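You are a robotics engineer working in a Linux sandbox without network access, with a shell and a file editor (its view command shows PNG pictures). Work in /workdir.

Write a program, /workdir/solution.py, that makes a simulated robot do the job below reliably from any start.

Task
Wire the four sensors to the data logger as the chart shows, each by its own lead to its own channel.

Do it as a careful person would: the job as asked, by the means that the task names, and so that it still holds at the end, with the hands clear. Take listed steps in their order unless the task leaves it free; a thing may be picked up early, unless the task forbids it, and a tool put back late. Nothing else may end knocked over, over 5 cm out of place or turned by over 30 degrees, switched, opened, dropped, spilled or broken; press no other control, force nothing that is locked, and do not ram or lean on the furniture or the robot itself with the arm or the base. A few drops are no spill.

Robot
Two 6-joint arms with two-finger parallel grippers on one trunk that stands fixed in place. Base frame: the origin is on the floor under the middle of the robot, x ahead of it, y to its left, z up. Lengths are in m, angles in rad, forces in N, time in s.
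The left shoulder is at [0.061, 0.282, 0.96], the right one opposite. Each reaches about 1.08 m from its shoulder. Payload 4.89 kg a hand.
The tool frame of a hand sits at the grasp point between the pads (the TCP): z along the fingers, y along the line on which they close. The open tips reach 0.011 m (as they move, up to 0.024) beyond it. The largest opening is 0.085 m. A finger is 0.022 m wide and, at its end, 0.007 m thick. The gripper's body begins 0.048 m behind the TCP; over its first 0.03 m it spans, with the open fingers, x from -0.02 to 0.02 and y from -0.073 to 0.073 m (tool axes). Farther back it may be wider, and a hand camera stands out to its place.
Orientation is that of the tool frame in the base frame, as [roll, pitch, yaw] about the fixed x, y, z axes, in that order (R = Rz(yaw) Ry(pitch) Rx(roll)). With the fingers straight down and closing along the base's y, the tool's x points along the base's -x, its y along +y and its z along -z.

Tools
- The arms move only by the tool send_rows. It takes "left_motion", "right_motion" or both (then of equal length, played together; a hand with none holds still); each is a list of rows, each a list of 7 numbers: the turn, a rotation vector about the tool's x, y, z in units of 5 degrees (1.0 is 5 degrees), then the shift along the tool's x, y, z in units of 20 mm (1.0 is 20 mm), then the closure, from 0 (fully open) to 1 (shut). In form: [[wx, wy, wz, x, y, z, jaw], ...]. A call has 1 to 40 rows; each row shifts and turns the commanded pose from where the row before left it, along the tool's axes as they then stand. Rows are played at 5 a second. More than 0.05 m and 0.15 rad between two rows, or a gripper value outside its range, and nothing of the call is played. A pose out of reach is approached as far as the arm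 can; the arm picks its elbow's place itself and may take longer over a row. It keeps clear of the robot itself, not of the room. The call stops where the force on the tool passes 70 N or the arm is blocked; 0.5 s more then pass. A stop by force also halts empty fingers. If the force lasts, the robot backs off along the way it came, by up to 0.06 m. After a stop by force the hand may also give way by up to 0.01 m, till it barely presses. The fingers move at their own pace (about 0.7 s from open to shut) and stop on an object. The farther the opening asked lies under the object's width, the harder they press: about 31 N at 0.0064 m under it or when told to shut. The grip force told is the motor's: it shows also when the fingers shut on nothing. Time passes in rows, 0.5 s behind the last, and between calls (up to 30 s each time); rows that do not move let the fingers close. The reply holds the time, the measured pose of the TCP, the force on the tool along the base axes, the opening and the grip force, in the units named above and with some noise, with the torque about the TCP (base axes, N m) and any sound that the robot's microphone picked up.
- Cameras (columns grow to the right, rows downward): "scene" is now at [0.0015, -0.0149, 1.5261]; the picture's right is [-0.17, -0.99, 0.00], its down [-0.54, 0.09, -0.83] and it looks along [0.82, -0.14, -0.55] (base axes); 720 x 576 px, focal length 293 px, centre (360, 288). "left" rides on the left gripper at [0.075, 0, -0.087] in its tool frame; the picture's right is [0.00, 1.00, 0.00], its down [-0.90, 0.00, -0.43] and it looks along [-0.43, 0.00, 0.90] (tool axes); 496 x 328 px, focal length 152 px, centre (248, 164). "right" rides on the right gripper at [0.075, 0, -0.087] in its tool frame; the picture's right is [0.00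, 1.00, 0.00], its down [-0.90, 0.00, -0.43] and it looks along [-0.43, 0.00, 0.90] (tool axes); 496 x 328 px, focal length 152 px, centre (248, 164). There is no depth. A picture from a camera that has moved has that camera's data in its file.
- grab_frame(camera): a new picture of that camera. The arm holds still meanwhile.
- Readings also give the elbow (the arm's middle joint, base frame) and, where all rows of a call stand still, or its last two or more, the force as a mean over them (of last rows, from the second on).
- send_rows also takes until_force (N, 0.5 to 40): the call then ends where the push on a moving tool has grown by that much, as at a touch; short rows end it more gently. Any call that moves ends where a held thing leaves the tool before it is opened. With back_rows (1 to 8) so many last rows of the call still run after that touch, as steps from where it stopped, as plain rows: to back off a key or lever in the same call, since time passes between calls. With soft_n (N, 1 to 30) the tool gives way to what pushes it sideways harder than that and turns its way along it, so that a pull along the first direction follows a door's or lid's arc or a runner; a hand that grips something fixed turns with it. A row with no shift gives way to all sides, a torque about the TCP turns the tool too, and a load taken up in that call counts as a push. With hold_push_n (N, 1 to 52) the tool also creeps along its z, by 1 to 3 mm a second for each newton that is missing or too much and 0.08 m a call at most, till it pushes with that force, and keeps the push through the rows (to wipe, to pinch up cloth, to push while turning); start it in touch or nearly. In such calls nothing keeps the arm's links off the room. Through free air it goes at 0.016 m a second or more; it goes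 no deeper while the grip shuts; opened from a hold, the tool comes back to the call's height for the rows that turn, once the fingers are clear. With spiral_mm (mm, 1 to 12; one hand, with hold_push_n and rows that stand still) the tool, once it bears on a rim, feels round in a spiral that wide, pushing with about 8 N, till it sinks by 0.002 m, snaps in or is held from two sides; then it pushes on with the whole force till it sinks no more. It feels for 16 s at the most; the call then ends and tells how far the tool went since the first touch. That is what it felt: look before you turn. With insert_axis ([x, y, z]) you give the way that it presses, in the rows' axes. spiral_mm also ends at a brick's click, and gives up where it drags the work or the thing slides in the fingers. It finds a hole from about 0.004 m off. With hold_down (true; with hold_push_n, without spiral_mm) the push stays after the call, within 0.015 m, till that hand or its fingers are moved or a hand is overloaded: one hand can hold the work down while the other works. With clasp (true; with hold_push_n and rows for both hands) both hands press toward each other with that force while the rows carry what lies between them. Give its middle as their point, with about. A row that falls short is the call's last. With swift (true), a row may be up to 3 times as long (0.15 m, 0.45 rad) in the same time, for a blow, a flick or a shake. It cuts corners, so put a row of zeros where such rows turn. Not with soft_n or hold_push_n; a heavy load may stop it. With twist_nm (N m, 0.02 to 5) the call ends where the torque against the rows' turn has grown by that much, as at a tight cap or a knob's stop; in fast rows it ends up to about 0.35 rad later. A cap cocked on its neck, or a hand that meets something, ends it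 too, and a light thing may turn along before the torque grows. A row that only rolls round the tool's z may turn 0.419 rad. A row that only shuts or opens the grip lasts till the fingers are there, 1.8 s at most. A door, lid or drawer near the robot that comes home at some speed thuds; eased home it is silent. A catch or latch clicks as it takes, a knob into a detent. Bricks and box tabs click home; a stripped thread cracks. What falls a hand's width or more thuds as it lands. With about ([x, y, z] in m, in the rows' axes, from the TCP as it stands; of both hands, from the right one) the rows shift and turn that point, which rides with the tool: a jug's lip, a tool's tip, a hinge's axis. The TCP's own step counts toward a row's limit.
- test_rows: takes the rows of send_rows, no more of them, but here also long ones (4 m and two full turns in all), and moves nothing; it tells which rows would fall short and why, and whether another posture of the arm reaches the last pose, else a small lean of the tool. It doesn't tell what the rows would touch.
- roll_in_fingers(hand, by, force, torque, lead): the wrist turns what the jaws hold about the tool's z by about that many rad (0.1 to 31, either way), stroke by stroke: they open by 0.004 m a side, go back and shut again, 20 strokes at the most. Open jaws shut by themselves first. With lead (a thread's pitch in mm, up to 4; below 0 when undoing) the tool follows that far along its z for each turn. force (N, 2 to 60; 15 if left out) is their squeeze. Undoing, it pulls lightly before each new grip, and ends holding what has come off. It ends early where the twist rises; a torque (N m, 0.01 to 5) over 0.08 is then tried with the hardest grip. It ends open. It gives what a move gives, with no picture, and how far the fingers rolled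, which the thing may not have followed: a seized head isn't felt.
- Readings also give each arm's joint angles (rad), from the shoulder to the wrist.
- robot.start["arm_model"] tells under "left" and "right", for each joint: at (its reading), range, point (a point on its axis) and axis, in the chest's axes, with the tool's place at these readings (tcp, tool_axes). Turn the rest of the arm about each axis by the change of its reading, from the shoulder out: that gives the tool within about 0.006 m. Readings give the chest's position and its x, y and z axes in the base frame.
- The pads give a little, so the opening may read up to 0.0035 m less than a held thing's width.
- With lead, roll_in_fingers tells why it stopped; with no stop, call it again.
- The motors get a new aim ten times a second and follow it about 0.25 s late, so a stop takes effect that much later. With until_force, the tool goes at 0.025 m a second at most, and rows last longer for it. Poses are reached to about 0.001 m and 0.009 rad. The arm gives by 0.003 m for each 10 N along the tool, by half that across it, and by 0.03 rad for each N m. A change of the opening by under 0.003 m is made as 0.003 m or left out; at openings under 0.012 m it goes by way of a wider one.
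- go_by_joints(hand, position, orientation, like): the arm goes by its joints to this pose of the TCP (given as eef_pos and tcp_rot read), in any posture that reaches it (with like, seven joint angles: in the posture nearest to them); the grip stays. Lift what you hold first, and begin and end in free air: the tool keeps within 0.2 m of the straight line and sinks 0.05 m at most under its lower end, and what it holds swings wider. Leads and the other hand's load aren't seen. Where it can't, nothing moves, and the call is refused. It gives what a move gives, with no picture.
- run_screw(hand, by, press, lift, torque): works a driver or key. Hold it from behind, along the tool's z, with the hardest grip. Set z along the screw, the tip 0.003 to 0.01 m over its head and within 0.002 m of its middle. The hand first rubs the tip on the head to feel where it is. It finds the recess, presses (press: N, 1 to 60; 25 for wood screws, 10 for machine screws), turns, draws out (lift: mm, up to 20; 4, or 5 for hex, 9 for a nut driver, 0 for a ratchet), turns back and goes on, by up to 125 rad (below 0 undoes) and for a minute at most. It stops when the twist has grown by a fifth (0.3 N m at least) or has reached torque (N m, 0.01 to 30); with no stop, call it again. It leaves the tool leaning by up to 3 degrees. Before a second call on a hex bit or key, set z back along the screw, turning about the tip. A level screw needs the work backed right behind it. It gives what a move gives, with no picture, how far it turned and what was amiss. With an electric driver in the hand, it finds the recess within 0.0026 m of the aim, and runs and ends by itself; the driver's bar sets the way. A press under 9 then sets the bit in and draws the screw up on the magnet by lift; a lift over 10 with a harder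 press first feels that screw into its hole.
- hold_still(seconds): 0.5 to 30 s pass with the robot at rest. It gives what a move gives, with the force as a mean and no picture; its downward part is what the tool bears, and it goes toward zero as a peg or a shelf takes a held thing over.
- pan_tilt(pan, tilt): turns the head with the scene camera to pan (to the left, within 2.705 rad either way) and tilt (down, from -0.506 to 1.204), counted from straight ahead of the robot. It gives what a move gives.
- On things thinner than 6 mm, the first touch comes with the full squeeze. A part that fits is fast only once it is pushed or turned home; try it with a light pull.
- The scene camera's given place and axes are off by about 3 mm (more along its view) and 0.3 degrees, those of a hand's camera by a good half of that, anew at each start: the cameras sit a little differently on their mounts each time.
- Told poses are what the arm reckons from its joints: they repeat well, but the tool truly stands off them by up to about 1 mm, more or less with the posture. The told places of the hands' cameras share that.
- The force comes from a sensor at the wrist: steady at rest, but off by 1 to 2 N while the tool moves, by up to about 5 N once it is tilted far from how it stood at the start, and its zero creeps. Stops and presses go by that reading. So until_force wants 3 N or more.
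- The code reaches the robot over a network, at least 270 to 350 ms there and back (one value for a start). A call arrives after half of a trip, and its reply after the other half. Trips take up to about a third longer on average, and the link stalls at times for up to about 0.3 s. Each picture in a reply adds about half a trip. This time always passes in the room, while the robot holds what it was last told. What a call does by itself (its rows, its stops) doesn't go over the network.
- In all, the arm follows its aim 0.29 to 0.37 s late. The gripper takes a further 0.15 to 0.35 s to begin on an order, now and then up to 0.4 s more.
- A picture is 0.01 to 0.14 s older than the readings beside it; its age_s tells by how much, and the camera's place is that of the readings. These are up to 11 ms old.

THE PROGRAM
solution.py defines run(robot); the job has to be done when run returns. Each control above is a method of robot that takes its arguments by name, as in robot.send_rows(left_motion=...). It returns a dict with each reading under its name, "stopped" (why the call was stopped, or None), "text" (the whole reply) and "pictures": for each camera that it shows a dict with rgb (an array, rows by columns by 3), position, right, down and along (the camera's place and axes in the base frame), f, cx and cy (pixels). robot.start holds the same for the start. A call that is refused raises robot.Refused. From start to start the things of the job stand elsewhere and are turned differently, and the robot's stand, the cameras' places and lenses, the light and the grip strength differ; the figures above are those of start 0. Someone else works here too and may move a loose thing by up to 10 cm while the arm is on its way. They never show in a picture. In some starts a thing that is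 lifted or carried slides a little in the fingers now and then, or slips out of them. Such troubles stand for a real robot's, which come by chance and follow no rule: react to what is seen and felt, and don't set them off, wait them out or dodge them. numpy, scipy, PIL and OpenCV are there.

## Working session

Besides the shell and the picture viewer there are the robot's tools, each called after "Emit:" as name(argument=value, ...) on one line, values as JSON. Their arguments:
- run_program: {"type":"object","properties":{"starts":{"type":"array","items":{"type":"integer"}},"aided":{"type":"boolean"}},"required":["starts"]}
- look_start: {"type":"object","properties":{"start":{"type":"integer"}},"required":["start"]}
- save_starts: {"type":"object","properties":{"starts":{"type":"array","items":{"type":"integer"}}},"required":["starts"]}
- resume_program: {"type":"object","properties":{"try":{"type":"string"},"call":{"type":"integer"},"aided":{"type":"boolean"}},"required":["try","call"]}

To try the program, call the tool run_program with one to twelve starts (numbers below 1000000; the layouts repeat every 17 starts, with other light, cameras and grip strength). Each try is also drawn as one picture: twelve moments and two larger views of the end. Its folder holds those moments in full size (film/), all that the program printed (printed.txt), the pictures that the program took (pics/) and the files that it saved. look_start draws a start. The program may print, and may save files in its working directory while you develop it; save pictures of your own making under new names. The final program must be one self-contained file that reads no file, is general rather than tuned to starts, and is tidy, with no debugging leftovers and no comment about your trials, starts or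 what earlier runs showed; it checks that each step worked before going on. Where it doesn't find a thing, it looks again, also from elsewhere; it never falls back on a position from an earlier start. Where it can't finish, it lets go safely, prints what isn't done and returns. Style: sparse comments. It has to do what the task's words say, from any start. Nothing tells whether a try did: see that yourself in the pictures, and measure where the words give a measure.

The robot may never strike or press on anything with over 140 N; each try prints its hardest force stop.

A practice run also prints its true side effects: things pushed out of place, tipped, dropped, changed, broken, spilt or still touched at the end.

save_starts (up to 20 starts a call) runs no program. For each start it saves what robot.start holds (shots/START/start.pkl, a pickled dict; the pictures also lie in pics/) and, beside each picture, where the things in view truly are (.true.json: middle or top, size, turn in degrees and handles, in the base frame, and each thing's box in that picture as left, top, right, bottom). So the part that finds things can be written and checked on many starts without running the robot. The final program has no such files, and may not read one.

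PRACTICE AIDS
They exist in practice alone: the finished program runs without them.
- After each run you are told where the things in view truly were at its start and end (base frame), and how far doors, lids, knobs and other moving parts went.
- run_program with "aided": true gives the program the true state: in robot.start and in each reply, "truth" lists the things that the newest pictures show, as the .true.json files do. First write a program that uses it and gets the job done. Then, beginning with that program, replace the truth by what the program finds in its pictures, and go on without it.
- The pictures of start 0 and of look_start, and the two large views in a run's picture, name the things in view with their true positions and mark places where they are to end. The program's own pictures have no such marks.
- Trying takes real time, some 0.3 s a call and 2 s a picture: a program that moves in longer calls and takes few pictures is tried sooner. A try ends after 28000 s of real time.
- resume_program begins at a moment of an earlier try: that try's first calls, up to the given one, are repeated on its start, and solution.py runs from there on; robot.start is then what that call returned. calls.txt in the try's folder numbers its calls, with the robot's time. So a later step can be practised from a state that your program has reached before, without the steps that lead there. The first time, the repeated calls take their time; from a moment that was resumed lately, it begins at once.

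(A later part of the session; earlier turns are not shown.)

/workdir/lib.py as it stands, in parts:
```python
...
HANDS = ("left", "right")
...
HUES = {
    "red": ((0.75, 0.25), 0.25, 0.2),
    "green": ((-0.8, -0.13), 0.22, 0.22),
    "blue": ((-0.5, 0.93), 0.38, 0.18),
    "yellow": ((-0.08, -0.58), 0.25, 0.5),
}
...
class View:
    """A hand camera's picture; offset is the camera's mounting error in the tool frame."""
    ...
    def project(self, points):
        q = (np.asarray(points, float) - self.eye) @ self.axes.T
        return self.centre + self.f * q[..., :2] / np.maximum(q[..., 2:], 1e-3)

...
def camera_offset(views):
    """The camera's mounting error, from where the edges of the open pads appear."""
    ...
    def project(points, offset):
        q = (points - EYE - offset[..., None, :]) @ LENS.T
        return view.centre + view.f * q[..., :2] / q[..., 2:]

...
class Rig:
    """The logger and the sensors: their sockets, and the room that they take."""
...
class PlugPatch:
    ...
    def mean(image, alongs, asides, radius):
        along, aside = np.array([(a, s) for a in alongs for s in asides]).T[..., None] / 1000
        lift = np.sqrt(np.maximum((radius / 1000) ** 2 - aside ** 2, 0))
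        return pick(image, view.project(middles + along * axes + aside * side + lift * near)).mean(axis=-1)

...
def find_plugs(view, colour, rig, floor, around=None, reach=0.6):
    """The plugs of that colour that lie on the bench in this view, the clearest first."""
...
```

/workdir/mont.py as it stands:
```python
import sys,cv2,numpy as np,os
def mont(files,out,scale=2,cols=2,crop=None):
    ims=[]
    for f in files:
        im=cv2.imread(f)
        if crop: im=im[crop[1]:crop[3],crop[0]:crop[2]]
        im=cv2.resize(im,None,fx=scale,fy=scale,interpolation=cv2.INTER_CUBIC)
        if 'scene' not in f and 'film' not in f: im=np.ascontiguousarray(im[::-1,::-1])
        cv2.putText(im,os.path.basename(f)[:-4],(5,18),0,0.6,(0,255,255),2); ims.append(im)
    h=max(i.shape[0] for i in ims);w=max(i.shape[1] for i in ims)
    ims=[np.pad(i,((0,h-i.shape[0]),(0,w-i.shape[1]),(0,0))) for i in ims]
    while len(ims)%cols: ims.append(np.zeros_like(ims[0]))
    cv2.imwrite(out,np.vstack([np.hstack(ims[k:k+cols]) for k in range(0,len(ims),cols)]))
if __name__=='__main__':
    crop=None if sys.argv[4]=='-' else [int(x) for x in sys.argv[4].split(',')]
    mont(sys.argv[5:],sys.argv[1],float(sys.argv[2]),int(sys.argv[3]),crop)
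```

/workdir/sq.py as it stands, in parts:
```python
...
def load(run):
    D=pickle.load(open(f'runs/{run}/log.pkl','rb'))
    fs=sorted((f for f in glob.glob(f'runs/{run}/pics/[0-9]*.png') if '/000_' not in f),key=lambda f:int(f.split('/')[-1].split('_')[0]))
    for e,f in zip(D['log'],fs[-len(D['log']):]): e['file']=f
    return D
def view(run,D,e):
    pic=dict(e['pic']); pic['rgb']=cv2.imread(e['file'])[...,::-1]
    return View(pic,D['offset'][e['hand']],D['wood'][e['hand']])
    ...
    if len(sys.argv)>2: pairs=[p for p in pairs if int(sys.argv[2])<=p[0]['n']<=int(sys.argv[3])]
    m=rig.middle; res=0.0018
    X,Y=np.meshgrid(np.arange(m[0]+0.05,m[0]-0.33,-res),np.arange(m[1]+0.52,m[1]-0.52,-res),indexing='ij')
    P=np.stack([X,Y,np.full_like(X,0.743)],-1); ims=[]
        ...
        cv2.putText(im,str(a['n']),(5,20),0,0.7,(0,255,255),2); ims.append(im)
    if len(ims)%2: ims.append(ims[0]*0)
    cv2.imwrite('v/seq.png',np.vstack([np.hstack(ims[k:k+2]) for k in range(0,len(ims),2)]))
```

Emit:
run_program(starts=[0,1,2,3], aided=true)

```text
start 0: the program ran to its end; ended at 1420 s after 536 calls; force stops 0; side effects: none; picture: runs/009_start0/film.png
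truly, at the start (base frame, m): green lead middle [0.832, -0.101, 0.743]; green plug middle [0.825, 0.22, 0.747], turned 7.0 degrees; green plug middle [0.835, -0.421, 0.747], turned -179.0 degrees; yellow lead middle [0.758, -0.012, 0.743]; yellow plug middle [0.722, 0.305, 0.747], turned -173.0 degrees; yellow plug middle [0.803, -0.329, 0.747], turned -172.0 degrees; blue lead middle [0.805, -0.026, 0.746]; blue plug middle [0.845, 0.293, 0.747], turned 177.0 degrees; blue plug middle [0.759, -0.345, 0.747], turned -10.0 degrees; red lead middle [0.695, -0.102, 0.743]; red plug middle [0.718, 0.218, 0.747], turned 175.0 degrees; red plug middle [0.671, -0.422, 0.747], turned 176.0 degrees
truly, at the end (base frame, m): green lead middle [0.757, -0.069, 0.761]; green plug middle [0.836, 0.143, 0.788], turned 87.0 degrees; green plug middle [0.834, -0.106, 0.788], turned 100.0 degrees; yellow lead middle [0.719, -0.024, 0.76]; yellow plug middle [0.835, 0.026, 0.789], turned -121.0 degrees; yellow plug middle [0.825, -0.189, 0.747], turned 68.0 degrees; blue lead middle [0.748, -0.066, 0.752]; blue plug middle [0.835, 0.183, 0.788], turned -83.0 degrees; blue plug middle [0.79, -0.368, 0.747], turned -149.0 degrees; red lead middle [0.73, -0.114, 0.762]; red plug middle [0.835, 0.104, 0.788], turned -96.0 degrees; red plug middle [0.834, -0.351, 0.787], turned 119.0 degrees
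seated 6 {('right', 'yellow'): 10, ('left', 'green'): 4, ('right', 'green'): 5, ('left', 'blue'): 2, ('left', 'red'): 5, ('left', 'yellow'): 1, ('right', 'blue'): 12, ('right', 'red'): 1}

start 1: the program ran to its end; ended at 577 s after 196 calls; force stops 0; side effects: none; picture: runs/009_start1/film.png
truly, at the start (base frame, m): green lead middle [0.807, -0.064, 0.743]; green plug middle [0.781, 0.255, 0.747], turned -176.0 degrees; green plug middle [0.833, -0.383, 0.747], turned -175.0 degrees; yellow lead middle [0.711, -0.076, 0.743]; yellow plug middle [0.697, 0.244, 0.747], turned -178.0 degrees; yellow plug middle [0.724, -0.397, 0.747], turned 180.0 degrees; blue lead middle [0.802, -0.165, 0.744]; blue plug middle [0.805, 0.156, 0.747], turned -176.0 degrees; blue plug middle [0.798, -0.486, 0.747], turned 0.0 degrees; red lead middle [0.657, -0.175, 0.743]; red plug middle [0.653, 0.146, 0.747], turned 180.0 degrees; red plug middle [0.66, -0.496, 0.747], turned -180.0 degrees
truly, at the end (base frame, m): green lead middle [0.752, -0.104, 0.753]; green plug middle [0.835, 0.094, 0.789], turned -103.0 degrees; green plug middle [0.833, -0.392, 0.747], turned -177.0 degrees; yellow lead middle [0.68, -0.123, 0.757]; yellow plug middle [0.835, -0.023, 0.788], turned -70.0 degrees; yellow plug middle [0.835, -0.237, 0.788], turned -82.0 degrees; blue lead middle [0.724, -0.102, 0.755]; blue plug middle [0.835, 0.132, 0.787], turned -80.0 degrees; blue plug middle [0.834, -0.319, 0.788], turned 98.0 degrees; red lead middle [0.718, -0.171, 0.763]; red plug middle [0.835, 0.055, 0.788], turned -81.0 degrees; red plug middle [0.836, -0.401, 0.788], turned -89.0 degrees
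Stopped: no plug found
seated 7 {('left', 'blue'): 2, ('right', 'green'): 3, ('left', 'red'): 1, ('left', 'yellow'): 1, ('right', 'blue'): 1, ('left', 'green'): 1, ('right', 'yellow'): 1, ('right', 'red'): 1}

start 2: the program ran to its end; ended at 577 s after 214 calls; force stops 0; side effects: none; picture: runs/009_start2/film.png
truly, at the start (base frame, m): green lead middle [0.792, -0.01, 0.743]; green plug middle [0.761, 0.308, 0.747], turned -166.0 degrees; green plug middle [0.798, -0.33, 0.747], turned 179.0 degrees; yellow lead middle [0.817, 0.116, 0.744]; yellow plug middle [0.786, 0.433, 0.747], turned -169.0 degrees; yellow plug middle [0.886, -0.192, 0.747], turned 20.0 degrees; blue lead middle [0.856, 0.046, 0.743]; blue plug middle [0.846, 0.361, 0.747], turned 1.0 degrees; blue plug middle [0.862, -0.266, 0.747], turned -165.0 degrees; red lead middle [0.719, 0.068, 0.743]; red plug middle [0.708, 0.389, 0.747], turned -179.0 degrees; red plug middle [0.731, -0.252, 0.747], turned -178.0 degrees
truly, at the end (base frame, m): green lead middle [0.765, 0.049, 0.76]; green plug middle [0.885, 0.243, 0.787], turned -26.0 degrees; green plug middle [0.884, -0.006, 0.788], turned -80.0 degrees; yellow lead middle [0.806, 0.093, 0.767]; yellow plug middle [0.885, 0.126, 0.788], turned -85.0 degrees; yellow plug middle [0.886, -0.087, 0.788], turned -91.0 degrees; blue lead middle [0.773, 0.044, 0.76]; blue plug middle [0.886, 0.282, 0.787], turned -70.0 degrees; blue plug middle [0.885, -0.169, 0.788], turned -89.0 degrees; red lead middle [0.769, -0.022, 0.76]; red plug middle [0.886, 0.204, 0.787], turned -74.0 degrees; red plug middle [0.886, -0.251, 0.788], turned -103.0 degrees
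seated 8 {('right', 'yellow'): 2, ('right', 'blue'): 2, ('left', 'red'): 1, ('left', 'green'): 1, ('left', 'yellow'): 1, ('left', 'blue'): 1, ('right', 'red'): 1, ('right', 'green'): 1}

start 3: the program ran to its end; ended at 917 s after 361 calls; force stops 0; side effects: none; picture: runs/009_start3/film.png
truly, at the start (base frame, m): green lead middle [0.843, -0.017, 0.744]; green plug middle [0.8, 0.298, 0.747], turned 6.0 degrees; green plug middle [0.87, -0.334, 0.747], turned -173.0 degrees; yellow lead middle [0.815, -0.161, 0.743]; yellow plug middle [0.77, 0.153, 0.747], turned 19.0 degrees; yellow plug middle [0.826, -0.481, 0.747], turned -178.0 degrees; blue lead middle [0.873, -0.092, 0.744]; blue plug middle [0.829, 0.223, 0.747], turned 11.0 degrees; blue plug middle [0.893, -0.409, 0.747], turned -174.0 degrees; red lead middle [0.735, -0.134, 0.743]; red plug middle [0.73, 0.187, 0.747], turned -180.0 degrees; red plug middle [0.74, -0.455, 0.747], turned -179.0 degrees
truly, at the end (base frame, m): green lead middle [0.831, -0.004, 0.752]; green plug middle [0.886, 0.144, 0.788], turned -94.0 degrees; green plug middle [0.848, -0.302, 0.747], turned 174.0 degrees; yellow lead middle [0.794, -0.133, 0.766]; yellow plug middle [0.885, 0.027, 0.789], turned 57.0 degrees; yellow plug middle [0.886, -0.187, 0.788], turned 90.0 degrees; blue lead middle [0.849, -0.071, 0.754]; blue plug middle [0.886, 0.183, 0.788], turned -88.0 degrees; blue plug middle [0.889, -0.384, 0.747], turned -178.0 degrees; red lead middle [0.772, -0.124, 0.761]; red plug middle [0.886, 0.104, 0.788], turned -91.0 degrees; red plug middle [0.884, -0.351, 0.788], turned 97.0 degrees; channel chart middle [1.163, -0.176, 0.873], turned -75.0 degrees
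seated 6 {('right', 'green'): 15, ('left', 'blue'): 3, ('right', 'blue'): 15, ('left', 'yellow'): 2, ('left', 'green'): 1, ('right', 'yellow'): 1, ('left', 'red'): 2, ('right', 'red'): 1}
```

```bash
cd /workdir; cat > brief.sh <<'E'
#!/bin/bash
# brief.sh run [from to]
awk -v a=${2:-0} -v b=${3:-99999} '{n=substr($1,2)+0; if(n>=a && n<=b) print}' runs/$1/log.txt | grep -vE " plugs | stage | eased " | sed -E 's/ t=[0-9.]+//; s/ p=\[[^]]*\]//; s/stopped in row.*as muc?/touch/; s/the (left|right) tool went since the first touch/went/; s/ g=[0-9.]+//; s/  +/ /g' | cut -c1-140
E
chmod +x brief.sh; ./brief.sh 009_start0 0 200
```

```text
[15] == connect ('right', 'yellow') 1 [ 0.8041 -0.3264 0.7456]
[17] hover [-0.0013 -0.0009 0. ] -0.07 1.0
[17] side grasp True 0 0
[17] clear 0.038 [0. 0. 0.] [-0.0739 0.0306 0. ]
[20] down 0.0033 F=[-0.2, -0.3, 0.4] w=0.0384 touch
[21] grip F=[-0.2, -0.7, 3.7] w=0.0279
[28] == connect ('left', 'green') 1 [0.8255 0.221 0.7464]
[30] hover [-0.0015 -0.0037 0. ] 0.01 1.0
[30] side grasp True 0 0
[30] no way to clear it
[33] == connect ('right', 'green') 1 [ 0.8352 -0.4195 0.7456]
[35] hover [ 0. -0.0003 0. ] -0.0 1.0
[35] side grasp True 0 0
[35] no way to clear it
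[38] == connect ('left', 'green') 2 [0.8258 0.2206 0.7464]
[40] hover [-0.0017 -0.0034 0. ] 0.02 1.0
[40] side grasp True 0 0
[40] clear 0.038 [-0.006 -0.0007 0. ] [-0.0707 -0.0707 0. ]
[43] down 0.0023 F=[0.2, 0.3, 0.8] w=0.0384 touch
[44] grip F=[0.1, -1.1, 9.9] w=0.0
[49] == connect ('right', 'green') 2 [ 0.8356 -0.4261 0.7456]
[51] hover [0.0002 0.0003 0. ] -0.02 1.0
[51] side grasp True 0 0
[51] clear 0.038 [-0.003 -0.0001 0. ] [-0.0739 0.0306 0. ]
[54] down 0.0033 F=[-0.6, -0.1, -0.2] w=0.038 touch
[55] grip F=[-0.7, -1.2, 2.5] w=0.0279
[62] == connect ('left', 'blue') 1 [0.8353 0.2954 0.7464]
[64] hover [-0.0007 -0.0049 0. ] 0.01 0.99
[64] side grasp True 0 0
[64] clear 0.038 [0. 0. 0.] [-0.0739 -0.0306 0. ]
[67] down 0.0024 F=[0.3, -0.2, 1.3] w=0.0384 touch
[68] grip F=[-0.2, 1.4, 5.3] w=0.0279
[75] == connect ('left', 'red') 1 [0.7155 0.2182 0.7464]
[77] hover [ 0.0012 -0.0025 0. ] -0.0 0.99
[77] side grasp False 155 0
[77] clear 0.014 [-0.0042 -0.0524 -0.0034] [-0.0277 0.0115 0. ]
[80] down 0.0007 F=[0.3, -0.4, 1.2] w=0.0141 touch
[82] grip F=[0.2, -0.1, 0.5] w=0.0036
[89] == connect ('left', 'yellow') 1 [0.718 0.3319 0.7464]
[91] hover [ 0.0013 -0.0056 0. ] 0.01 1.0
[91] side grasp False 0 0
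[94] down 0.0000 F=[-0.6, 0.8, 1.7] w=0.0217
[96] grip F=[-0.4, 0.1, 0.4] w=0.0141
[99] truth - held [2.3 0.4 1.1] 90
[102] spiral [-0.0007 -0.0018 0.0015 0.0134 -0.0389] F=[-0.5, 0.4, 0.5] w=0.0141 went: [0.0033, -0.0001, 0.0007] stopped in row 2 (left hand
[103] push [ 0.0018 -0.0021 0.0015 0.0144 -0.0479] F=[-12.0, 2.4, 3.3] w=0.0141
[104] push [ 0.0037 -0.0017 0.0014 0.0144 -0.0529] F=[-16.4, 3.1, 2.5] w=0.0141 heard: snap
[112] == connect ('left', 'green') 3 [0.7553 0.1978 0.7464]
[114] hover [ 0.0008 -0.0034 0. ] -0.01 1.0
[114] side grasp True 0 0
[114] clear 0.038 [0. 0. 0.] [-0.0277 -0.0115 0. ]
[117] down 0.0025 F=[0.5, 0.0, 1.4] w=0.0388 touch
[118] grip F=[-0.5, 0.9, 5.3] w=0.0279
[125] == connect ('right', 'blue') 1 [ 0.7468 -0.352 0.7456]
[127] hover [-0.0004 -0.0011 0. ] -0.03 0.99
[127] side grasp False 91 0
[127] no way to clear it
[130] == connect ('left', 'red') 2 [0.6906 0.2298 0.7464]
[132] hover [ 0.0008 -0.0031 0. ] -0.0 0.99
[132] side grasp False 0 0
[135] down -0.0002 F=[-0.5, 0.8, 2.1] w=0.0228
[137] grip F=[-0.3, 0.7, 2.7] w=0.0141
[139] truth - held [ 1.9 -0. 0.2] 90
[142] spiral [-0.0004 -0.0022 0.0041 0.0067 -0.051 ] F=[-6.0, 12.3, -4.6] w=0.0137 went: [0.004, -0.0008, 0.0041]
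[143] push [ 0. -0.0025 0.0046 0.0055 -0.067 ] F=[-25.2, 13.0, -1.2] w=0.0141
[144] push [ 0.0006 -0.0027 0.0048 0.003 -0.074 ] F=[-35.6, 15.4, 2.2] w=0.0141
[145] push [ 0.0069 -0.0024 0.006 -0.0024 -0.065 ] F=[-26.2, 14.0, 1.0] w=0.0141
[146] push [ 0.007 -0.0024 0.006 -0.0014 -0.067 ] F=[-29.8, 14.3, 0.9] w=0.0141
[154] == connect ('right', 'blue') 2 [ 0.747 -0.352 0.7456]
[156] hover [-0.0004 -0.0013 0. ] -0.03 0.99
[156] side grasp False 92 0
[156] no way to clear it
[159] == connect ('left', 'blue') 2 [0.7607 0.2663 0.7464]
[161] hover [ 0.0002 -0.0041 0. ] 0.04 0.99
[161] side grasp False 0 0
[164] down -0.0002 F=[-0.3, 0.7, -0.1] w=0.0224 touch
[166] grip F=[-0.2, 0.6, -0.4] w=0.0141
[169] truth - held [1.6 0. 1.1] 90
[172] spiral [-0.0001 -0.0017 0.0025 -0.0083 -0.025 ] F=[-9.7, -0.3, 1.4] w=0.0141 went: [0.0032, -0.0002, 0.0028]
[173] push [ 0.0036 -0.0019 0.0022 -0.0049 -0.032 ] F=[-16.7, 0.2, 2.2] w=0.0141 heard: snap
[181] == connect ('right', 'yellow') 2 [ 0.7331 -0.2964 0.7456]
[183] hover [ 0.0021 -0.0009 0. ] 0.11 1.0
[183] side grasp False 43 0
[183] clear 0.038 [-0.0057 0.002 0. ] [-0.0172 0.0416 0. ]
[186] down 0.0029 F=[-0.7, -0.2, -0.7] w=0.038 touch
[187] grip F=[-2.0, -2.0, 4.4] w=0.0279
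[188] !! stopped in row 3 (right hand): the held thing left the tool; the commanded pose is now the measured one
[194] == connect ('right', 'red') 1 [ 0.6728 -0.4074 0.7456]
[196] hover [ 0.0011 -0.0001 0. ] 0.0 1.0
[196] side grasp False 0 0
[199] down 0.0005 F=[-0.7, -0.1, -0.5] w=0.022 touch
```

```bash
cd /workdir; sed -i 's/res=0.0018/res=0.002/; s/m\[1\]+0.52,m\[1\]-0.52/m[1]+0.44,m[1]-0.44/; s/m\[0\]-0.33/m[0]-0.30/; s/if len(ims)%2: ims.append/while len(ims)%3: ims.append/; s/ims\[k:k+2\]) for k in range(0,len(ims),2)/ims[k:k+3]) for k in range(0,len(ims),3)/' sq.py; python3 sq.py 009_start0 0 260; ./brief.sh 009_start0 194 330 | grep -vE "hover|down|push"
```

```text
[194] == connect ('right', 'red') 1 [ 0.6728 -0.4074 0.7456]
[196] side grasp False 0 0
[201] grip F=[-0.9, -0.8, -0.9] w=0.0141
[204] truth - held [ 2.2 -1.1 1.2] 90
[207] spiral [-0.0019 -0.0001 0.0004 0.0007 -0.027 ] F=[-1.7, 0.1, -0.9] w=0.0141 went: [0.0051, 0.0, -0.0001] heard: snap stopped in row 2 
[215] == connect ('right', 'green') 3 [ 0.7595 -0.3909 0.7456]
[217] side grasp True 0 0
[217] clear 0.038 [0. 0. 0.] [-0.03 0. 0. ]
[221] grip F=[-0.5, -1.0, 9.7] w=0.0
[226] == connect ('right', 'green') 4 [ 0.7605 -0.3818 0.7456]
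[228] side grasp True 0 0
[228] clear 0.038 [0. 0. 0.] [-0.0277 -0.0115 0. ]
[232] grip F=[-1.7, -0.6, 3.5] w=0.0279
[239] == connect ('left', 'red') 3 [0.7305 0.1189 0.7464]
[241] side grasp False 3 0
[246] grip F=[-0.6, 0.2, -0.2] w=0.0141
[248] truth - held [1.8 0.1 1. ] 90
[251] spiral [-0.0002 -0.0028 -0.0033 0.0205 -0.034 ] F=[-10.2, 0.2, 3.2] w=0.0137 went: [0.0034, -0.0012, -0.0034]
[263] == connect ('right', 'yellow') 3 [ 0.7349 -0.29 0.7456]
[265] side grasp False 191 0
[265] no way to clear it
[268] == connect ('right', 'blue') 3 [ 0.7393 -0.344 0.7456]
[273] == connect ('left', 'red') 4 [0.7338 0.1084 0.7464]
[275] side grasp False 85 0
[280] grip F=[0.1, -0.3, -0.4] w=0.0141
[282] truth - held [1.2 0.3 0.7] 90
[285] spiral [-0.0002 -0.0035 0.0004 0.0238 -0.004 ] F=[-8.4, 16.0, 5.7] w=0.0141 went: [0.004, -0.003, 0.0008]
[297] == connect ('right', 'yellow') 4 [ 0.7352 -0.2896 0.7456]
[299] side grasp False 190 0
[304] grip F=[-0.6, -0.8, 0.2] w=0.0137
[307] truth - held [ 2.4 -0.8 1.6] 90
[310] !! stopped in row 2 (right hand): the held thing left the tool; the commanded pose is now the measured one
[310] spiral [-0.0009 -0.0048 0.0048 -0.0067 -0.0158] F=[-0.5, -0.4, -0.6] w=0.0 went: [0.0067, -0.0046, 0.0041] stopped in row 2 (right han
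[322] == connect ('right', 'yellow') 5 [ 0.8604 -0.1527 0.7456]
[326] side grasp True 0 0
[326] clear 0.014 [-0.1853 0.1524 -0.0026] [-0.1109 0.0459 0. ]
```

View /workdir/v/seq.png

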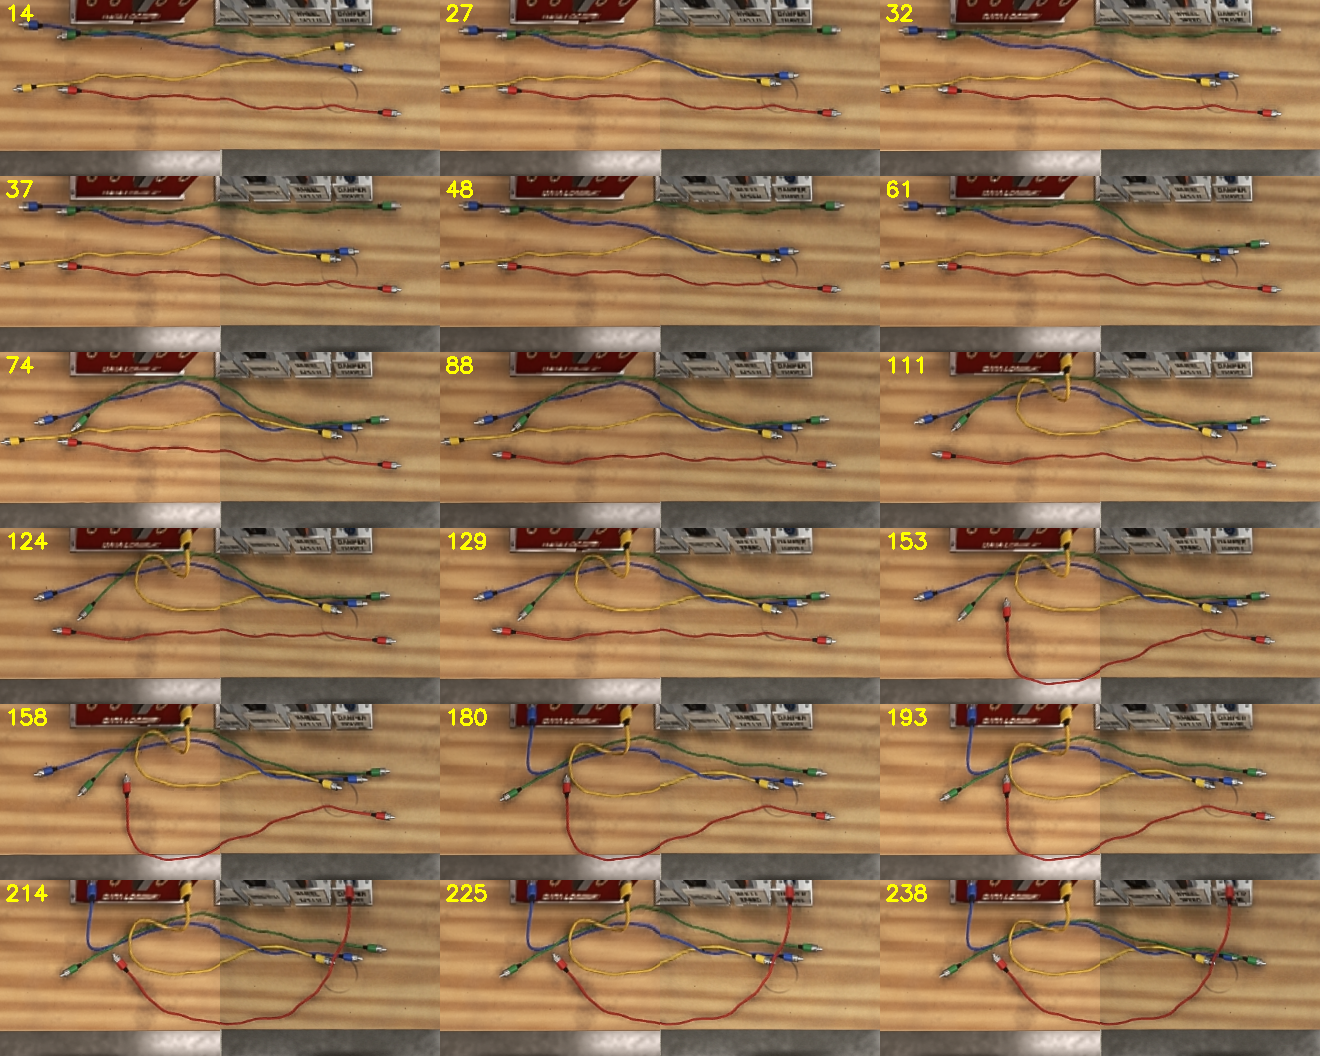

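```bash
cd /workdir; grep -E "^\[(13[7-9]|14[0-8]|24[6-9]|25[0-5]|28[0-9])\]" runs/009_start0/log.txt | cut -c1-230; cat > pc.py <<'E'
# pc.py run scale cols crop n n n : montage of pictures by call number
import sys
from sq import *
from mont import mont
run=sys.argv[1]; D=load(run)
fs=[min(D['log'],key=lambda e:abs(e['n']-int(n)))['file'] for n in sys.argv[5:]]
mont(fs,'v/a.png',float(sys.argv[2]),int(sys.argv[3]),None if sys.argv[4]=='-' else [int(x) for x in sys.argv[4].split(',')])
E
python3 -c "
from sq import *
np.set_printoptions(precision=4,suppress=True)
D=load('009_start0'); print(D['rows'],D['offset'])"; python3 pc.py 009_start0 2.6 5 198,110,298,240 99 139 169 248 282 204 307; for r in 009_start1 009_start2 009_start3; do echo $r; ./brief.sh $r | grep -E "spiral|truth" | cut -c1-120; done
```

```text
[137]   grip t=344.1 p=[0.6899 0.2162 0.7657] F=[-0.3, 0.7, 2.7] w=0.0141 g=31.0
[138]   stage t=353.2 p=[0.7795 0.107  0.806 ] F=[0.4, -0.1, 0.4] w=0.0141 g=30.9
[139]    truth - held [ 1.9 -0.   0.2] 90
[142]   spiral [-0.0004 -0.0022  0.0041  0.0067 -0.051 ] t=375.7 p=[0.8192 0.1044 0.8107] F=[-6.0, 12.3, -4.6] w=0.0137 g=30.5 the left tool went since the first touch: [0.004, -0.0008, 0.0041]
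[143]   push [ 0.     -0.0025  0.0046  0.0055 -0.067 ] t=377.9 p=[0.8196 0.1041 0.8112] F=[-25.2, 13.0, -1.2] w=0.0141 g=30.3
[144]   push [ 0.0006 -0.0027  0.0048  0.003  -0.074 ] t=379.8 p=[0.8202 0.1039 0.8114] F=[-35.6, 15.4, 2.2] w=0.0141 g=30.8
[145]   push [ 0.0069 -0.0024  0.006  -0.0024 -0.065 ] t=381.6 p=[0.8265 0.1042 0.8126] F=[-26.2, 14.0, 1.0] w=0.0141 g=30.9
[146]   push [ 0.007  -0.0024  0.006  -0.0014 -0.067 ] t=383.2 p=[0.8266 0.1042 0.8126] F=[-29.8, 14.3, 0.9] w=0.0141 g=30.9
[147]   eased [ 0.0066 -0.0024  0.0056 -0.0021 -0.048 ] t=385.2 p=[0.8262 0.1042 0.8122] F=[-7.6, 11.0, -2.6] w=0.0141 g=30.7
[246]   grip t=649.4 p=[0.7225 0.1121 0.7661] F=[-0.6, 0.2, -0.2] w=0.0141 g=31.1
[247]   stage t=655.5 p=[0.7786 0.1069 0.8066] F=[-0.1, -0.4, 0.0] w=0.0141 g=31.0
[248]    truth - held [1.8 0.1 1. ] 90
[251]   spiral [-0.0002 -0.0028 -0.0033  0.0205 -0.034 ] t=678.2 p=[0.8194 0.1038 0.8038] F=[-10.2, 0.2, 3.2] w=0.0137 g=30.8 the left tool went since the first touch: [0.0034, -0.0012, -0.0034]
[252]   push [ 0.0002 -0.0028 -0.0034  0.0202 -0.044 ] t=680.4 p=[0.8198 0.1038 0.8037] F=[-26.6, 2.2, 6.0] w=0.0137 g=31.2
[253]   push [ 0.0009 -0.0027 -0.0043  0.0202 -0.053 ] t=682.2 p=[0.8205 0.1039 0.8028] F=[-33.7, 2.2, 6.4] w=0.0137 g=30.8
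[254]   push [ 0.0051 -0.0027 -0.0052  0.0199 -0.053 ] t=684.0 p=[0.8247 0.1039 0.8019] F=[-30.7, 1.9, 2.5] w=0.0137 g=30.5
[255]   push [ 0.0069 -0.0026 -0.0053  0.0202 -0.054 ] t=685.6 p=[0.8265 0.104  0.8018] F=[-32.3, 2.3, 2.5] w=0.0137 g=30.7
[280]   grip t=745.6 p=[0.7252 0.1048 0.7666] F=[0.1, -0.3, -0.4] w=0.0141 g=30.9
[281]   stage t=751.2 p=[0.7803 0.1068 0.8075] F=[0.0, -0.1, 0.1] w=0.0141 g=30.1
[282]    truth - held [1.2 0.3 0.7] 90
[285]   spiral [-0.0002 -0.0035  0.0004  0.0238 -0.004 ] t=773.7 p=[0.8205 0.1031 0.8079] F=[-8.4, 16.0, 5.7] w=0.0141 g=31.1 the left tool went since the first touch: [0.004, -0.003, 0.0008]
[286]   push [ 0.0008 -0.004  -0.0012  0.0234 -0.023 ] t=775.9 p=[0.8215 0.1026 0.8063] F=[-24.1, 17.6, 5.7] w=0.0144 g=30.9
[287]   push [ 0.0027 -0.0039 -0.0024  0.023  -0.028 ] t=777.6 p=[0.8234 0.1027 0.8051] F=[-26.9, 16.6, 5.0] w=0.0144 g=30.9
[288]   push [ 0.0062 -0.0034 -0.0035  0.022  -0.03  ] t=779.4 p=[0.8269 0.1032 0.804 ] F=[-26.9, 17.3, 2.4] w=0.0141 g=30.9
[289]   push [ 0.0067 -0.0035 -0.0036  0.0223 -0.035 ] t=781.0 p=[0.8274 0.1031 0.8039] F=[-33.1, 19.8, 3.8] w=0.0141 g=30.6
{'left': array([[0.8448, 0.1846, 0.7872],
       [0.8447, 0.1456, 0.7873],
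       [0.8447, 0.1066, 0.7874],
       [0.8448, 0.0676, 0.7875],
       [0.8446, 0.0287, 0.7877]]), 'right': array([[ 0.8482, -0.1045,  0.787 ],
       [ 0.8485, -0.1861,  0.7867],
       [ 0.8489, -0.2681,  0.7864],
       [ 0.8492, -0.3503,  0.7862]])} {'left': array([ 0.0036,  0.0013, -0.0055]), 'right': array([ 0.0013, -0.0003,  0.0007])}
009_start1
[48] truth - held [ 1.5 0.9 -0.1] 90
[51] spiral [-0.0058 0.0001 0.0029 0.0101 -0.025 ] F=[-9.3, -1.9, 0.6] w=0.0141 went: [0.0026, 0.0001, 0.0028]
[70] truth - held [ 1.1 0.8 -0.3] 90
[73] spiral [-0.0046 0.0006 0.0024 0.0109 -0.039 ] F=[-15.8, 7.9, 0.9] w=0.0141 went: [0.0036, 0.0005, 0.002]
[92] truth - held [0.3 0.1 1.1] 90
[95] spiral [-0.0013 0.0001 0.0006 -0.0079 -0.032 ] F=[-0.9, -0.5, -0.7] w=0.0135 went: [0.0062, -0.0001, 0.0006] heard:
[118] truth - held [ 1.5 0.3 -1. ] 90
[121] spiral [-0.0052 -0.0006 0.0055 0.0079 -0.018 ] F=[-8.1, -7.5, 0.2] w=0.0135 went: [0.0035, -0.001, 0.0051]
[141] truth - held [0.7 0.2 0.8] 90
[144] spiral [-0.0046 -0.0006 0.0019 0.013 -0.027 ] F=[-7.6, 7.6, -1.2] w=0.0141 went: [0.0034, -0.0004, 0.0017]
[162] truth - held [ 0.7 -0.3 0.8] 92
[165] spiral [-0.0048 -0.001 0.0015 0.0145 -0.037 ] F=[-5.9, 8.7, -0.7] w=0.0135 went: [0.0037, -0.0007, 0.0019]
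[184] truth - held [ 1.4 0.5 -0.4] 90
[187] spiral [-0.0066 0. 0.0015 0.0407 -0.0358] F=[-13.6, 4.6, 1.3] w=0.0141 went: [0.0026, 0.0003, 0.0015]
009_start2
[52] truth - held [-1.6 -0.2 1. ] 90
[55] spiral [-0.0032 -0.0016 -0. 0.0194 -0.022 ] F=[-1.6, 0.6, -0.6] w=0.014 went: [0.0026, -0.0007, -0.0002] stopped in
[75] truth - held [-1.6 -0.6 1.1] 90
[78] spiral [ 0.0016 -0.001 0.0009 0.0057 -0.035 ] F=[-1.8, 0.7, -0.2] w=0.014 went: [0.006, -0.0003, 0.0004] heard: sna
[96] truth - held [-1. 0. 0.8] 90
[99] spiral [-0.0021 -0.0009 -0.0005 0.0159 -0.0279] F=[-2.4, 1.0, 0.4] w=0.014 went: [0.0033, -0.0004, -0.0004] stopped
[118] truth - held [-1.4 0.2 0.4] 90
[121] spiral [-0.0023 -0.0011 -0.0009 0.0129 -0.0179] F=[-1.7, 0.4, 0.8] w=0.014 went: [0.0029, -0.0002, -0.0004] stoppe
[140] truth - held [ 1.7 -0.2 0.5] 90
[143] spiral [-0.0052 -0.0013 0. 0.0114 -0.025 ] F=[0.2, 1.2, 0.5] w=0.014 went: [0.0035, -0.0006, -0.0001] stopped in r
[162] truth - held [ 1.1 -0.2 0.6] 90
[165] spiral [ 0. -0.0003 0.0011 -0.003 -0.035 ] F=[-0.8, 0.7, 0.7] w=0.014 went: [0.0052, 0.0002, 0.0007] heard: snap s
[182] truth - held [0.6 0.2 0.4] 90
[185] spiral [ 0.0002 -0.0008 0.0014 -0. -0.044 ] F=[-0.2, 2.4, 0.7] w=0.014 went: [0.0063, -0.0003, 0.0012] heard: snap
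[202] truth - held [0.6 0.3 1.1] 90
[205] spiral [-0.0028 -0.001 0.0016 0.0069 -0.032 ] F=[-7.2, 9.5, 3.4] w=0.0135 went: [0.004, -0.0003, 0.0013]
009_start3
[94] truth - held [-1.3 -1.5 0.4] 91
[97] spiral [-0.0034 -0.0004 0.0006 -0.0107 -0.0156] F=[-5.0, -8.3, -2.6] w=0.0135 went: [0.0035, -0.0009, 0.0008]
[116] truth - held [ 0.7 -0.3 0.3] 90
[119] spiral [-0.004 0.0011 0.0007 0.0155 -0.0198] F=[-6.3, 4.4, -1.0] w=0.0139 went: [0.0031, 0.0005, 0.0007]
[167] truth - held [-0.2 -0.2 0.2] 90
[170] spiral [-0.0009 0.0002 0.0015 -0.0018 -0.018 ] F=[0.6, -0.6, -1.0] w=0.0139 went: [0.0052, 0.0002, 0.001] heard: s
[188] truth - held [-0.2 -1. 0.1] 90
[191] spiral [-0.0041 -0.0003 0.0041 0.0138 -0.025 ] F=[-10.0, 5.4, 5.2] w=0.0139 went: [0.0034, -0.0006, 0.0038]
[210] truth - held [-0.1 -0.9 0.1] 91
[213] spiral [-0.0024 0.0002 0.0016 -0.0051 -0.0199] F=[-8.5, -8.4, -0.7] w=0.0139 went: [0.0042, 0.0002, 0.0011]
[242] truth - held [-0.4 -0.8 0.2] 90
[245] spiral [-0.0064 -0.0006 0.0001 0.0078 -0.007 ] F=[-1.8, -0.9, -0.2] w=0.0139 went: [0.002, -0.0005, -0.0003] stopp
```

View /workdir/v/a.png

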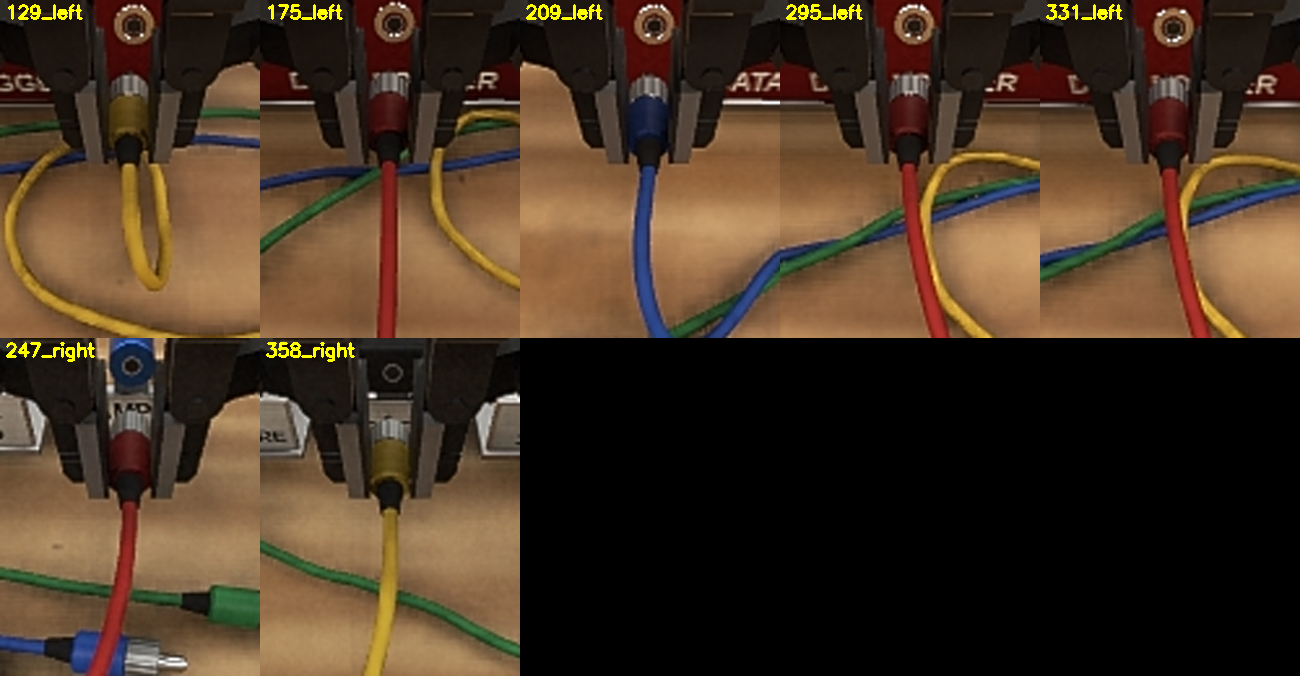

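```bash
cd /workdir; cat > t10.py <<'E'
from sq import *
np.set_printoptions(precision=1,suppress=True,linewidth=200)
out={}
for run in ['008_start4','009_start0','009_start1','009_start2','009_start3']:
    D=load(run); rig=Rig(D['rows']['left'],D['rows']['right'])
    for h in HANDS:
        obs=[]; k=0
        for e in D['log']:
            if e['hand']!=h: continue
            if 'hover' in e['tags'] or 'wire' in e['tags'][:5] and 'views' in e['tags'] and e['n']<130:
                if e['n']>260: continue
                v=view(run,D,e); raw=View(dict(e['pic'],rgb=v.rgb))
                for c in HUES:
                    T=[np.array(t['centre']) for t in e['truth'] if t['name']==c+' plug' and t['centre'][2]<0.749 and np.linalg.norm(np.array(t['centre'])[:2]-v.eye[:2])<0.25]
                    for t in T:
                        for p in find_plugs(v,c,rig,0.74,t,0.03):
                            if np.linalg.norm(p.middle-t)<0.01 and p.match>0.85: obs.append((raw,t,v.project(p.middle)))
        def res(q):
            r=[]
            for raw,t,uv in obs:
                x=Rotation.from_rotvec(q[3:]*1e-3).as_matrix()@(raw.axes@(t-raw.eye-raw.R@(q[:3]*1e-3)))
                r+=list((raw.centre+raw.f*x[:2]/x[2]-uv)/0.4)
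            return np.r_[r,q[:3]/3,q[3:]/4]
        s=least_squares(res,np.zeros(6),loss='soft_l1'); sd=np.sqrt(np.diag(np.linalg.inv(s.jac.T@s.jac)))
        g=D['rows'][h].mean(0); x0=round(g[0]*20)/20; y0=0.005+(0 if h=='left' else -0.333); y0+=round((g[1]-y0)*20)/20
        print(run,h,len(obs),'true off',s.x[:3],'rot',s.x[3:],'sd',sd[:3],'rms',np.std(s.fun).round(2),'| pads',D['offset'][h]*1e3,'| socket err',(g-[x0,y0,0.788])*1e3)
        out[run,h]=s.x
pickle.dump(out,open('camtrue.pkl','wb'))
E
python3 t10.py
```

```text
008_start4 left 27 true off [0.2 0.6 1.7] rot [-1.1 -5.6 -2.2] sd [0.6 0.8 0.3] rms 0.74 | pads [ 1.8  2.1 -0.1] | socket err [-2.1 -0.6 -0. ]
008_start4 right 23 true off [ 2.3  2.  -3.5] rot [ 1.1 -2.2 -0.5] sd [0.7 0.8 0.3] rms 0.8 | pads [ 3.2  1.7 -3.5] | socket err [-1.3 -0.6 -0.9]
009_start0 left 60 true off [-1.3 -0.3 -1.5] rot [-5.8 -0.9 -4.2] sd [0.4 0.4 0.3] rms 0.5 | pads [ 3.6  1.3 -5.5] | socket err [-5.3  1.6 -0.6]
009_start0 right 61 true off [-3.2  2.2  0.5] rot [-11.   12.7   5.2] sd [0.4 0.4 0.3] rms 0.82 | pads [ 1.3 -0.3  0.7] | socket err [-1.3  0.7 -1.4]
009_start1 left 15 true off [-2.6 -1.1 -2.2] rot [-8.1 -6.2 -4.5] sd [1.  0.9 0.5] rms 0.9 | pads [ 0.  -0.5 -1.5] | socket err [ 0.3 -0.7  0.2]
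009_start1 right 24 true off [-0.1 -1.  -2.5] rot [-7.   0.6 -0.8] sd [0.7 0.7 0.4] rms 0.9 | pads [ 1.6  0.5 -2.4] | socket err [ 1.1  0.3 -0.4]
009_start2 left 20 true off [ 5.5 -0.5 -1.3] rot [ 9.4  1.4 -0.6] sd [0.8 0.7 0.6] rms 0.78 | pads [ 3.1 -0.1 -2. ] | socket err [-0.3  0.8 -0.6]
009_start2 right 31 true off [-1.2  1.5  0.7] rot [-1.4 15.5  5.5] sd [0.5 0.6 0.5] rms 0.82 | pads [ 0.3 -2.1  0.1] | socket err [-0.8  0.6 -0.7]
009_start3 left 44 true off [ 3.7  2.7 -4.2] rot [ 4.5  2.9 -0. ] sd [0.5 0.5 0.5] rms 0.74 | pads [ 1.3  1.1 -4.2] | socket err [1.1 0.5 0.1]
009_start3 right 47 true off [-1.1 -1.1  1.2] rot [-10.5   5.9   3.8] sd [0.4 0.4 0.4] rms 0.72 | pads [ 1.7 -1.5  1.3] | socket err [-0.1 -0.1 -0.2]
```

```bash
cd /workdir; cat > t11.py <<'E'
from sq import *
np.set_printoptions(precision=1,suppress=True,linewidth=200)
for run in ['009_start0','008_start4']:
    D=load(run)
    for h in HANDS:
        vs=[View(dict(e['pic'],rgb=view(run,D,e).rgb)) for e in D['log'] if e['hand']==h and ('survey' in e['tags'] or 'hover' in e['tags'] or 'views' in e['tags'])][:14]
        print(run,h,*[camera_offset([v])*1e3 for v in vs[:8]],'all',camera_offset(vs)*1e3)
D=load('009_start0'); es=[e for e in D['log'] if e['hand']=='left'][:6]
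ims=[]
for e in es[:2]+es[4:6]:
    v=view('009_start0',D,e); im=cv2.resize(np.uint8(255*(v.rgb[165:245,130:230]/255)**0.6)[...,::-1],None,fx=3.3,fy=3.3,interpolation=cv2.INTER_CUBIC); ims.append(im)
cv2.imwrite('v/a.png',np.hstack(ims))
E
python3 t11.py
```

```text
009_start0 left [ 0.4 -0.4 -1.1] [ 5.2  2.1 -7.1] [ 2.3  0.8 -4.8] [ 4.9  2.  -7.5] [-0.2 -0.4 -0.6] [-1.  -0.8 -4. ] [ 0.  -0.7 -0.1] [-0.2 -0.5 -1.4] all [-0.2 -0.5 -1.8]
009_start0 right [0.1 0.  0.7] [-0.2  0.1  0.2] [ 3.7 -1.7 -2.9] [ 1.3 -0.2  0.6] [-0.8  0.1 -1.2] [-0.   0.1  0.4] [-0.1  0.1 -1.3] [-0.6  0.1 -1.8] all [-0.3  0.1 -1. ]
008_start4 left [1.1 1.8 0.9] [ 4.7  3.8 -4.3] [ 6.7  4.8 -7.3] [ 1.6  2.9 -3.9] [0.7 1.6 0.8] [0.8 1.6 1.3] [0.6 1.5 0.7] [1.2 1.7 0.2] all [1.1 1.6 0.6]
008_start4 right [ 2.1  1.8 -5.3] [ 2.8  1.8 -3. ] [ 3.8  1.5 -4.4] [ 3.   1.9 -3.3] [ 2.7  2.  -4.4] [ 2.3  1.9 -5. ] [ 2.5  1.9 -3.9] [ 2.6  1.9 -4. ] all [ 2.9  1.9 -4.5]
```

View /workdir/v/a.png

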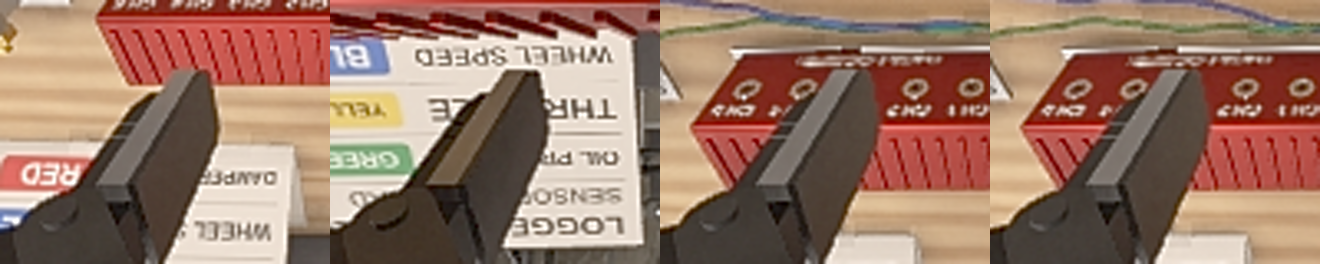

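```bash
cd /workdir; ./brief.sh 009_start1 0 45 | grep -vE "hover|push"; echo; ./brief.sh 009_start3 0 160 | grep -vE "hover|push|spiral|truth"; python3 sq.py 009_start3 0 200; cp v/seq.png v/s3.png;  python3 sq.py 009_start1 0 260; python3 -c "
import cv2,numpy as np
a=cv2.imread('v/s3.png');b=cv2.imread('v/seq.png');cv2.imwrite('v/seq.png',np.vstack([a[:175*4],b[175*2:]]))"
```

```text
[15] == connect ('left', 'blue') 1 [0.8063 0.1537 0.7472]
[17] side grasp True 0 0
[17] clear 0.038 [0. 0. 0.] [-0.0416 -0.0172 0. ]
[20] down 0.0016 F=[-1.3, 0.4, 0.5] w=0.0384 touch
[21] grip F=[-1.5, 0.9, 3.9] w=0.0279
[28] == connect ('right', 'green') 1 [ 0.8358 -0.3812 0.7466]
[30] side grasp True 0 0
[30] no way to clear it
[33] == connect ('right', 'green') 2 [ 0.836 -0.3822 0.7466]
[35] side grasp True 0 0
[35] no way to clear it
[38] == connect ('left', 'red') 1 [0.6535 0.1434 0.7472]
[40] side grasp False 0 0
[43] down -0.0007 F=[0.4, -1.4, 1.8] w=0.0225
[45] grip F=[0.5, -1.1, 1.3] w=0.0141

[15] == connect ('right', 'green') 1 [ 0.8721 -0.3316 0.7468]
[17] side grasp True 68 0
[17] clear 0.038 [-0.003 -0.0003 0. ] [-0.0924 0.0383 0. ]
[20] down 0.0029 F=[-0.6, 0.2, 0.6] w=0.038 touch
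[21] grip F=[2.1, 0.9, 8.5] w=0.0
[26] == connect ('left', 'blue') 1 [0.8304 0.2253 0.7471]
[28] side grasp True 8 0
[28] clear 0.038 [0. 0. 0.] [-0.06 0. 0. ]
[31] down 0.0023 F=[0.2, 0.1, 1.4] w=0.038 touch
[32] grip F=[-0.6, 1.5, 8.9] w=0.0
[37] == connect ('right', 'blue') 1 [ 0.8952 -0.4144 0.7468]
[39] side grasp True 0 0
[39] no way to clear it
[42] == connect ('right', 'green') 2 [ 0.8711 -0.3251 0.7468]
[44] side grasp True 44 0
[44] clear 0.038 [-0.003 -0.0005 0. ] [-0.0924 0.0383 0. ]
[47] down 0.0031 F=[0.3, 0.5, 1.2] w=0.0376 touch
[48] grip F=[1.8, -0.2, 9.2] w=0.0
[53] == connect ('left', 'blue') 2 [0.8338 0.2189 0.7471]
[55] side grasp True 11 0
[55] clear 0.038 [0. 0. 0.] [-0.06 0. 0. ]
[58] down 0.0027 F=[0.0, -0.6, 0.9] w=0.038 touch
[59] grip F=[-0.6, -0.3, 3.8] w=0.0281
[66] == connect ('right', 'blue') 2 [ 0.8953 -0.404 0.7468]
[68] side grasp True 0 0
[68] no way to clear it
[71] == connect ('left', 'yellow') 1 [0.7724 0.1523 0.7471]
[73] side grasp False 101 0
[73] clear 0.038 [0. 0. 0.] [-0. -0.08 0. ]
[76] down 0.0027 F=[0.1, -0.8, 0.4] w=0.038 touch
[77] grip F=[-0.6, -0.1, 3.5] w=0.0281
[84] == connect ('left', 'green') 1 [0.7966 0.3149 0.7471]
[86] side grasp False 0 0
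[89] down -0.0007 F=[-0.6, 0.2, 0.4] w=0.0215 touch
[91] grip F=[-0.6, 0.1, -0.2] w=0.0139
[106] == connect ('right', 'yellow') 1 [ 0.8255 -0.5501 0.7468]
[108] side grasp False 0 0
[111] down 0.0000 F=[0.3, 0.3, 0.7] w=0.0215 touch
[113] grip F=[0.6, 0.3, -0.6] w=0.0139
[128] == connect ('left', 'red') 1 [0.7304 0.1859 0.7471]
[130] side grasp False 23 0
[130] clear 0.038 [0. 0. 0.] [-0.0277 0.0115 0. ]
[133] down 0.0024 F=[-0.5, -0.4, 0.5] w=0.0383 touch
[134] grip F=[-0.8, -0.1, 4.3] w=0.0281
[141] == connect ('right', 'blue') 3 [ 0.8941 -0.4 0.7468]
[143] side grasp True 0 0
[143] no way to clear it
[146] == connect ('right', 'green') 3 [ 0.8507 -0.3079 0.7468]
[148] side grasp True 0 0
[148] clear 0.038 [0. 0. 0.] [-0.0416 0.0172 0. ]
[151] down 0.0029 F=[0.2, 0.0, 0.4] w=0.038 touch
[152] grip F=[-1.2, -1.8, 9.6] w=0.0
[157] == connect ('right', 'red') 1 [ 0.7405 -0.4396 0.7468]
[159] side grasp False 0 0
```

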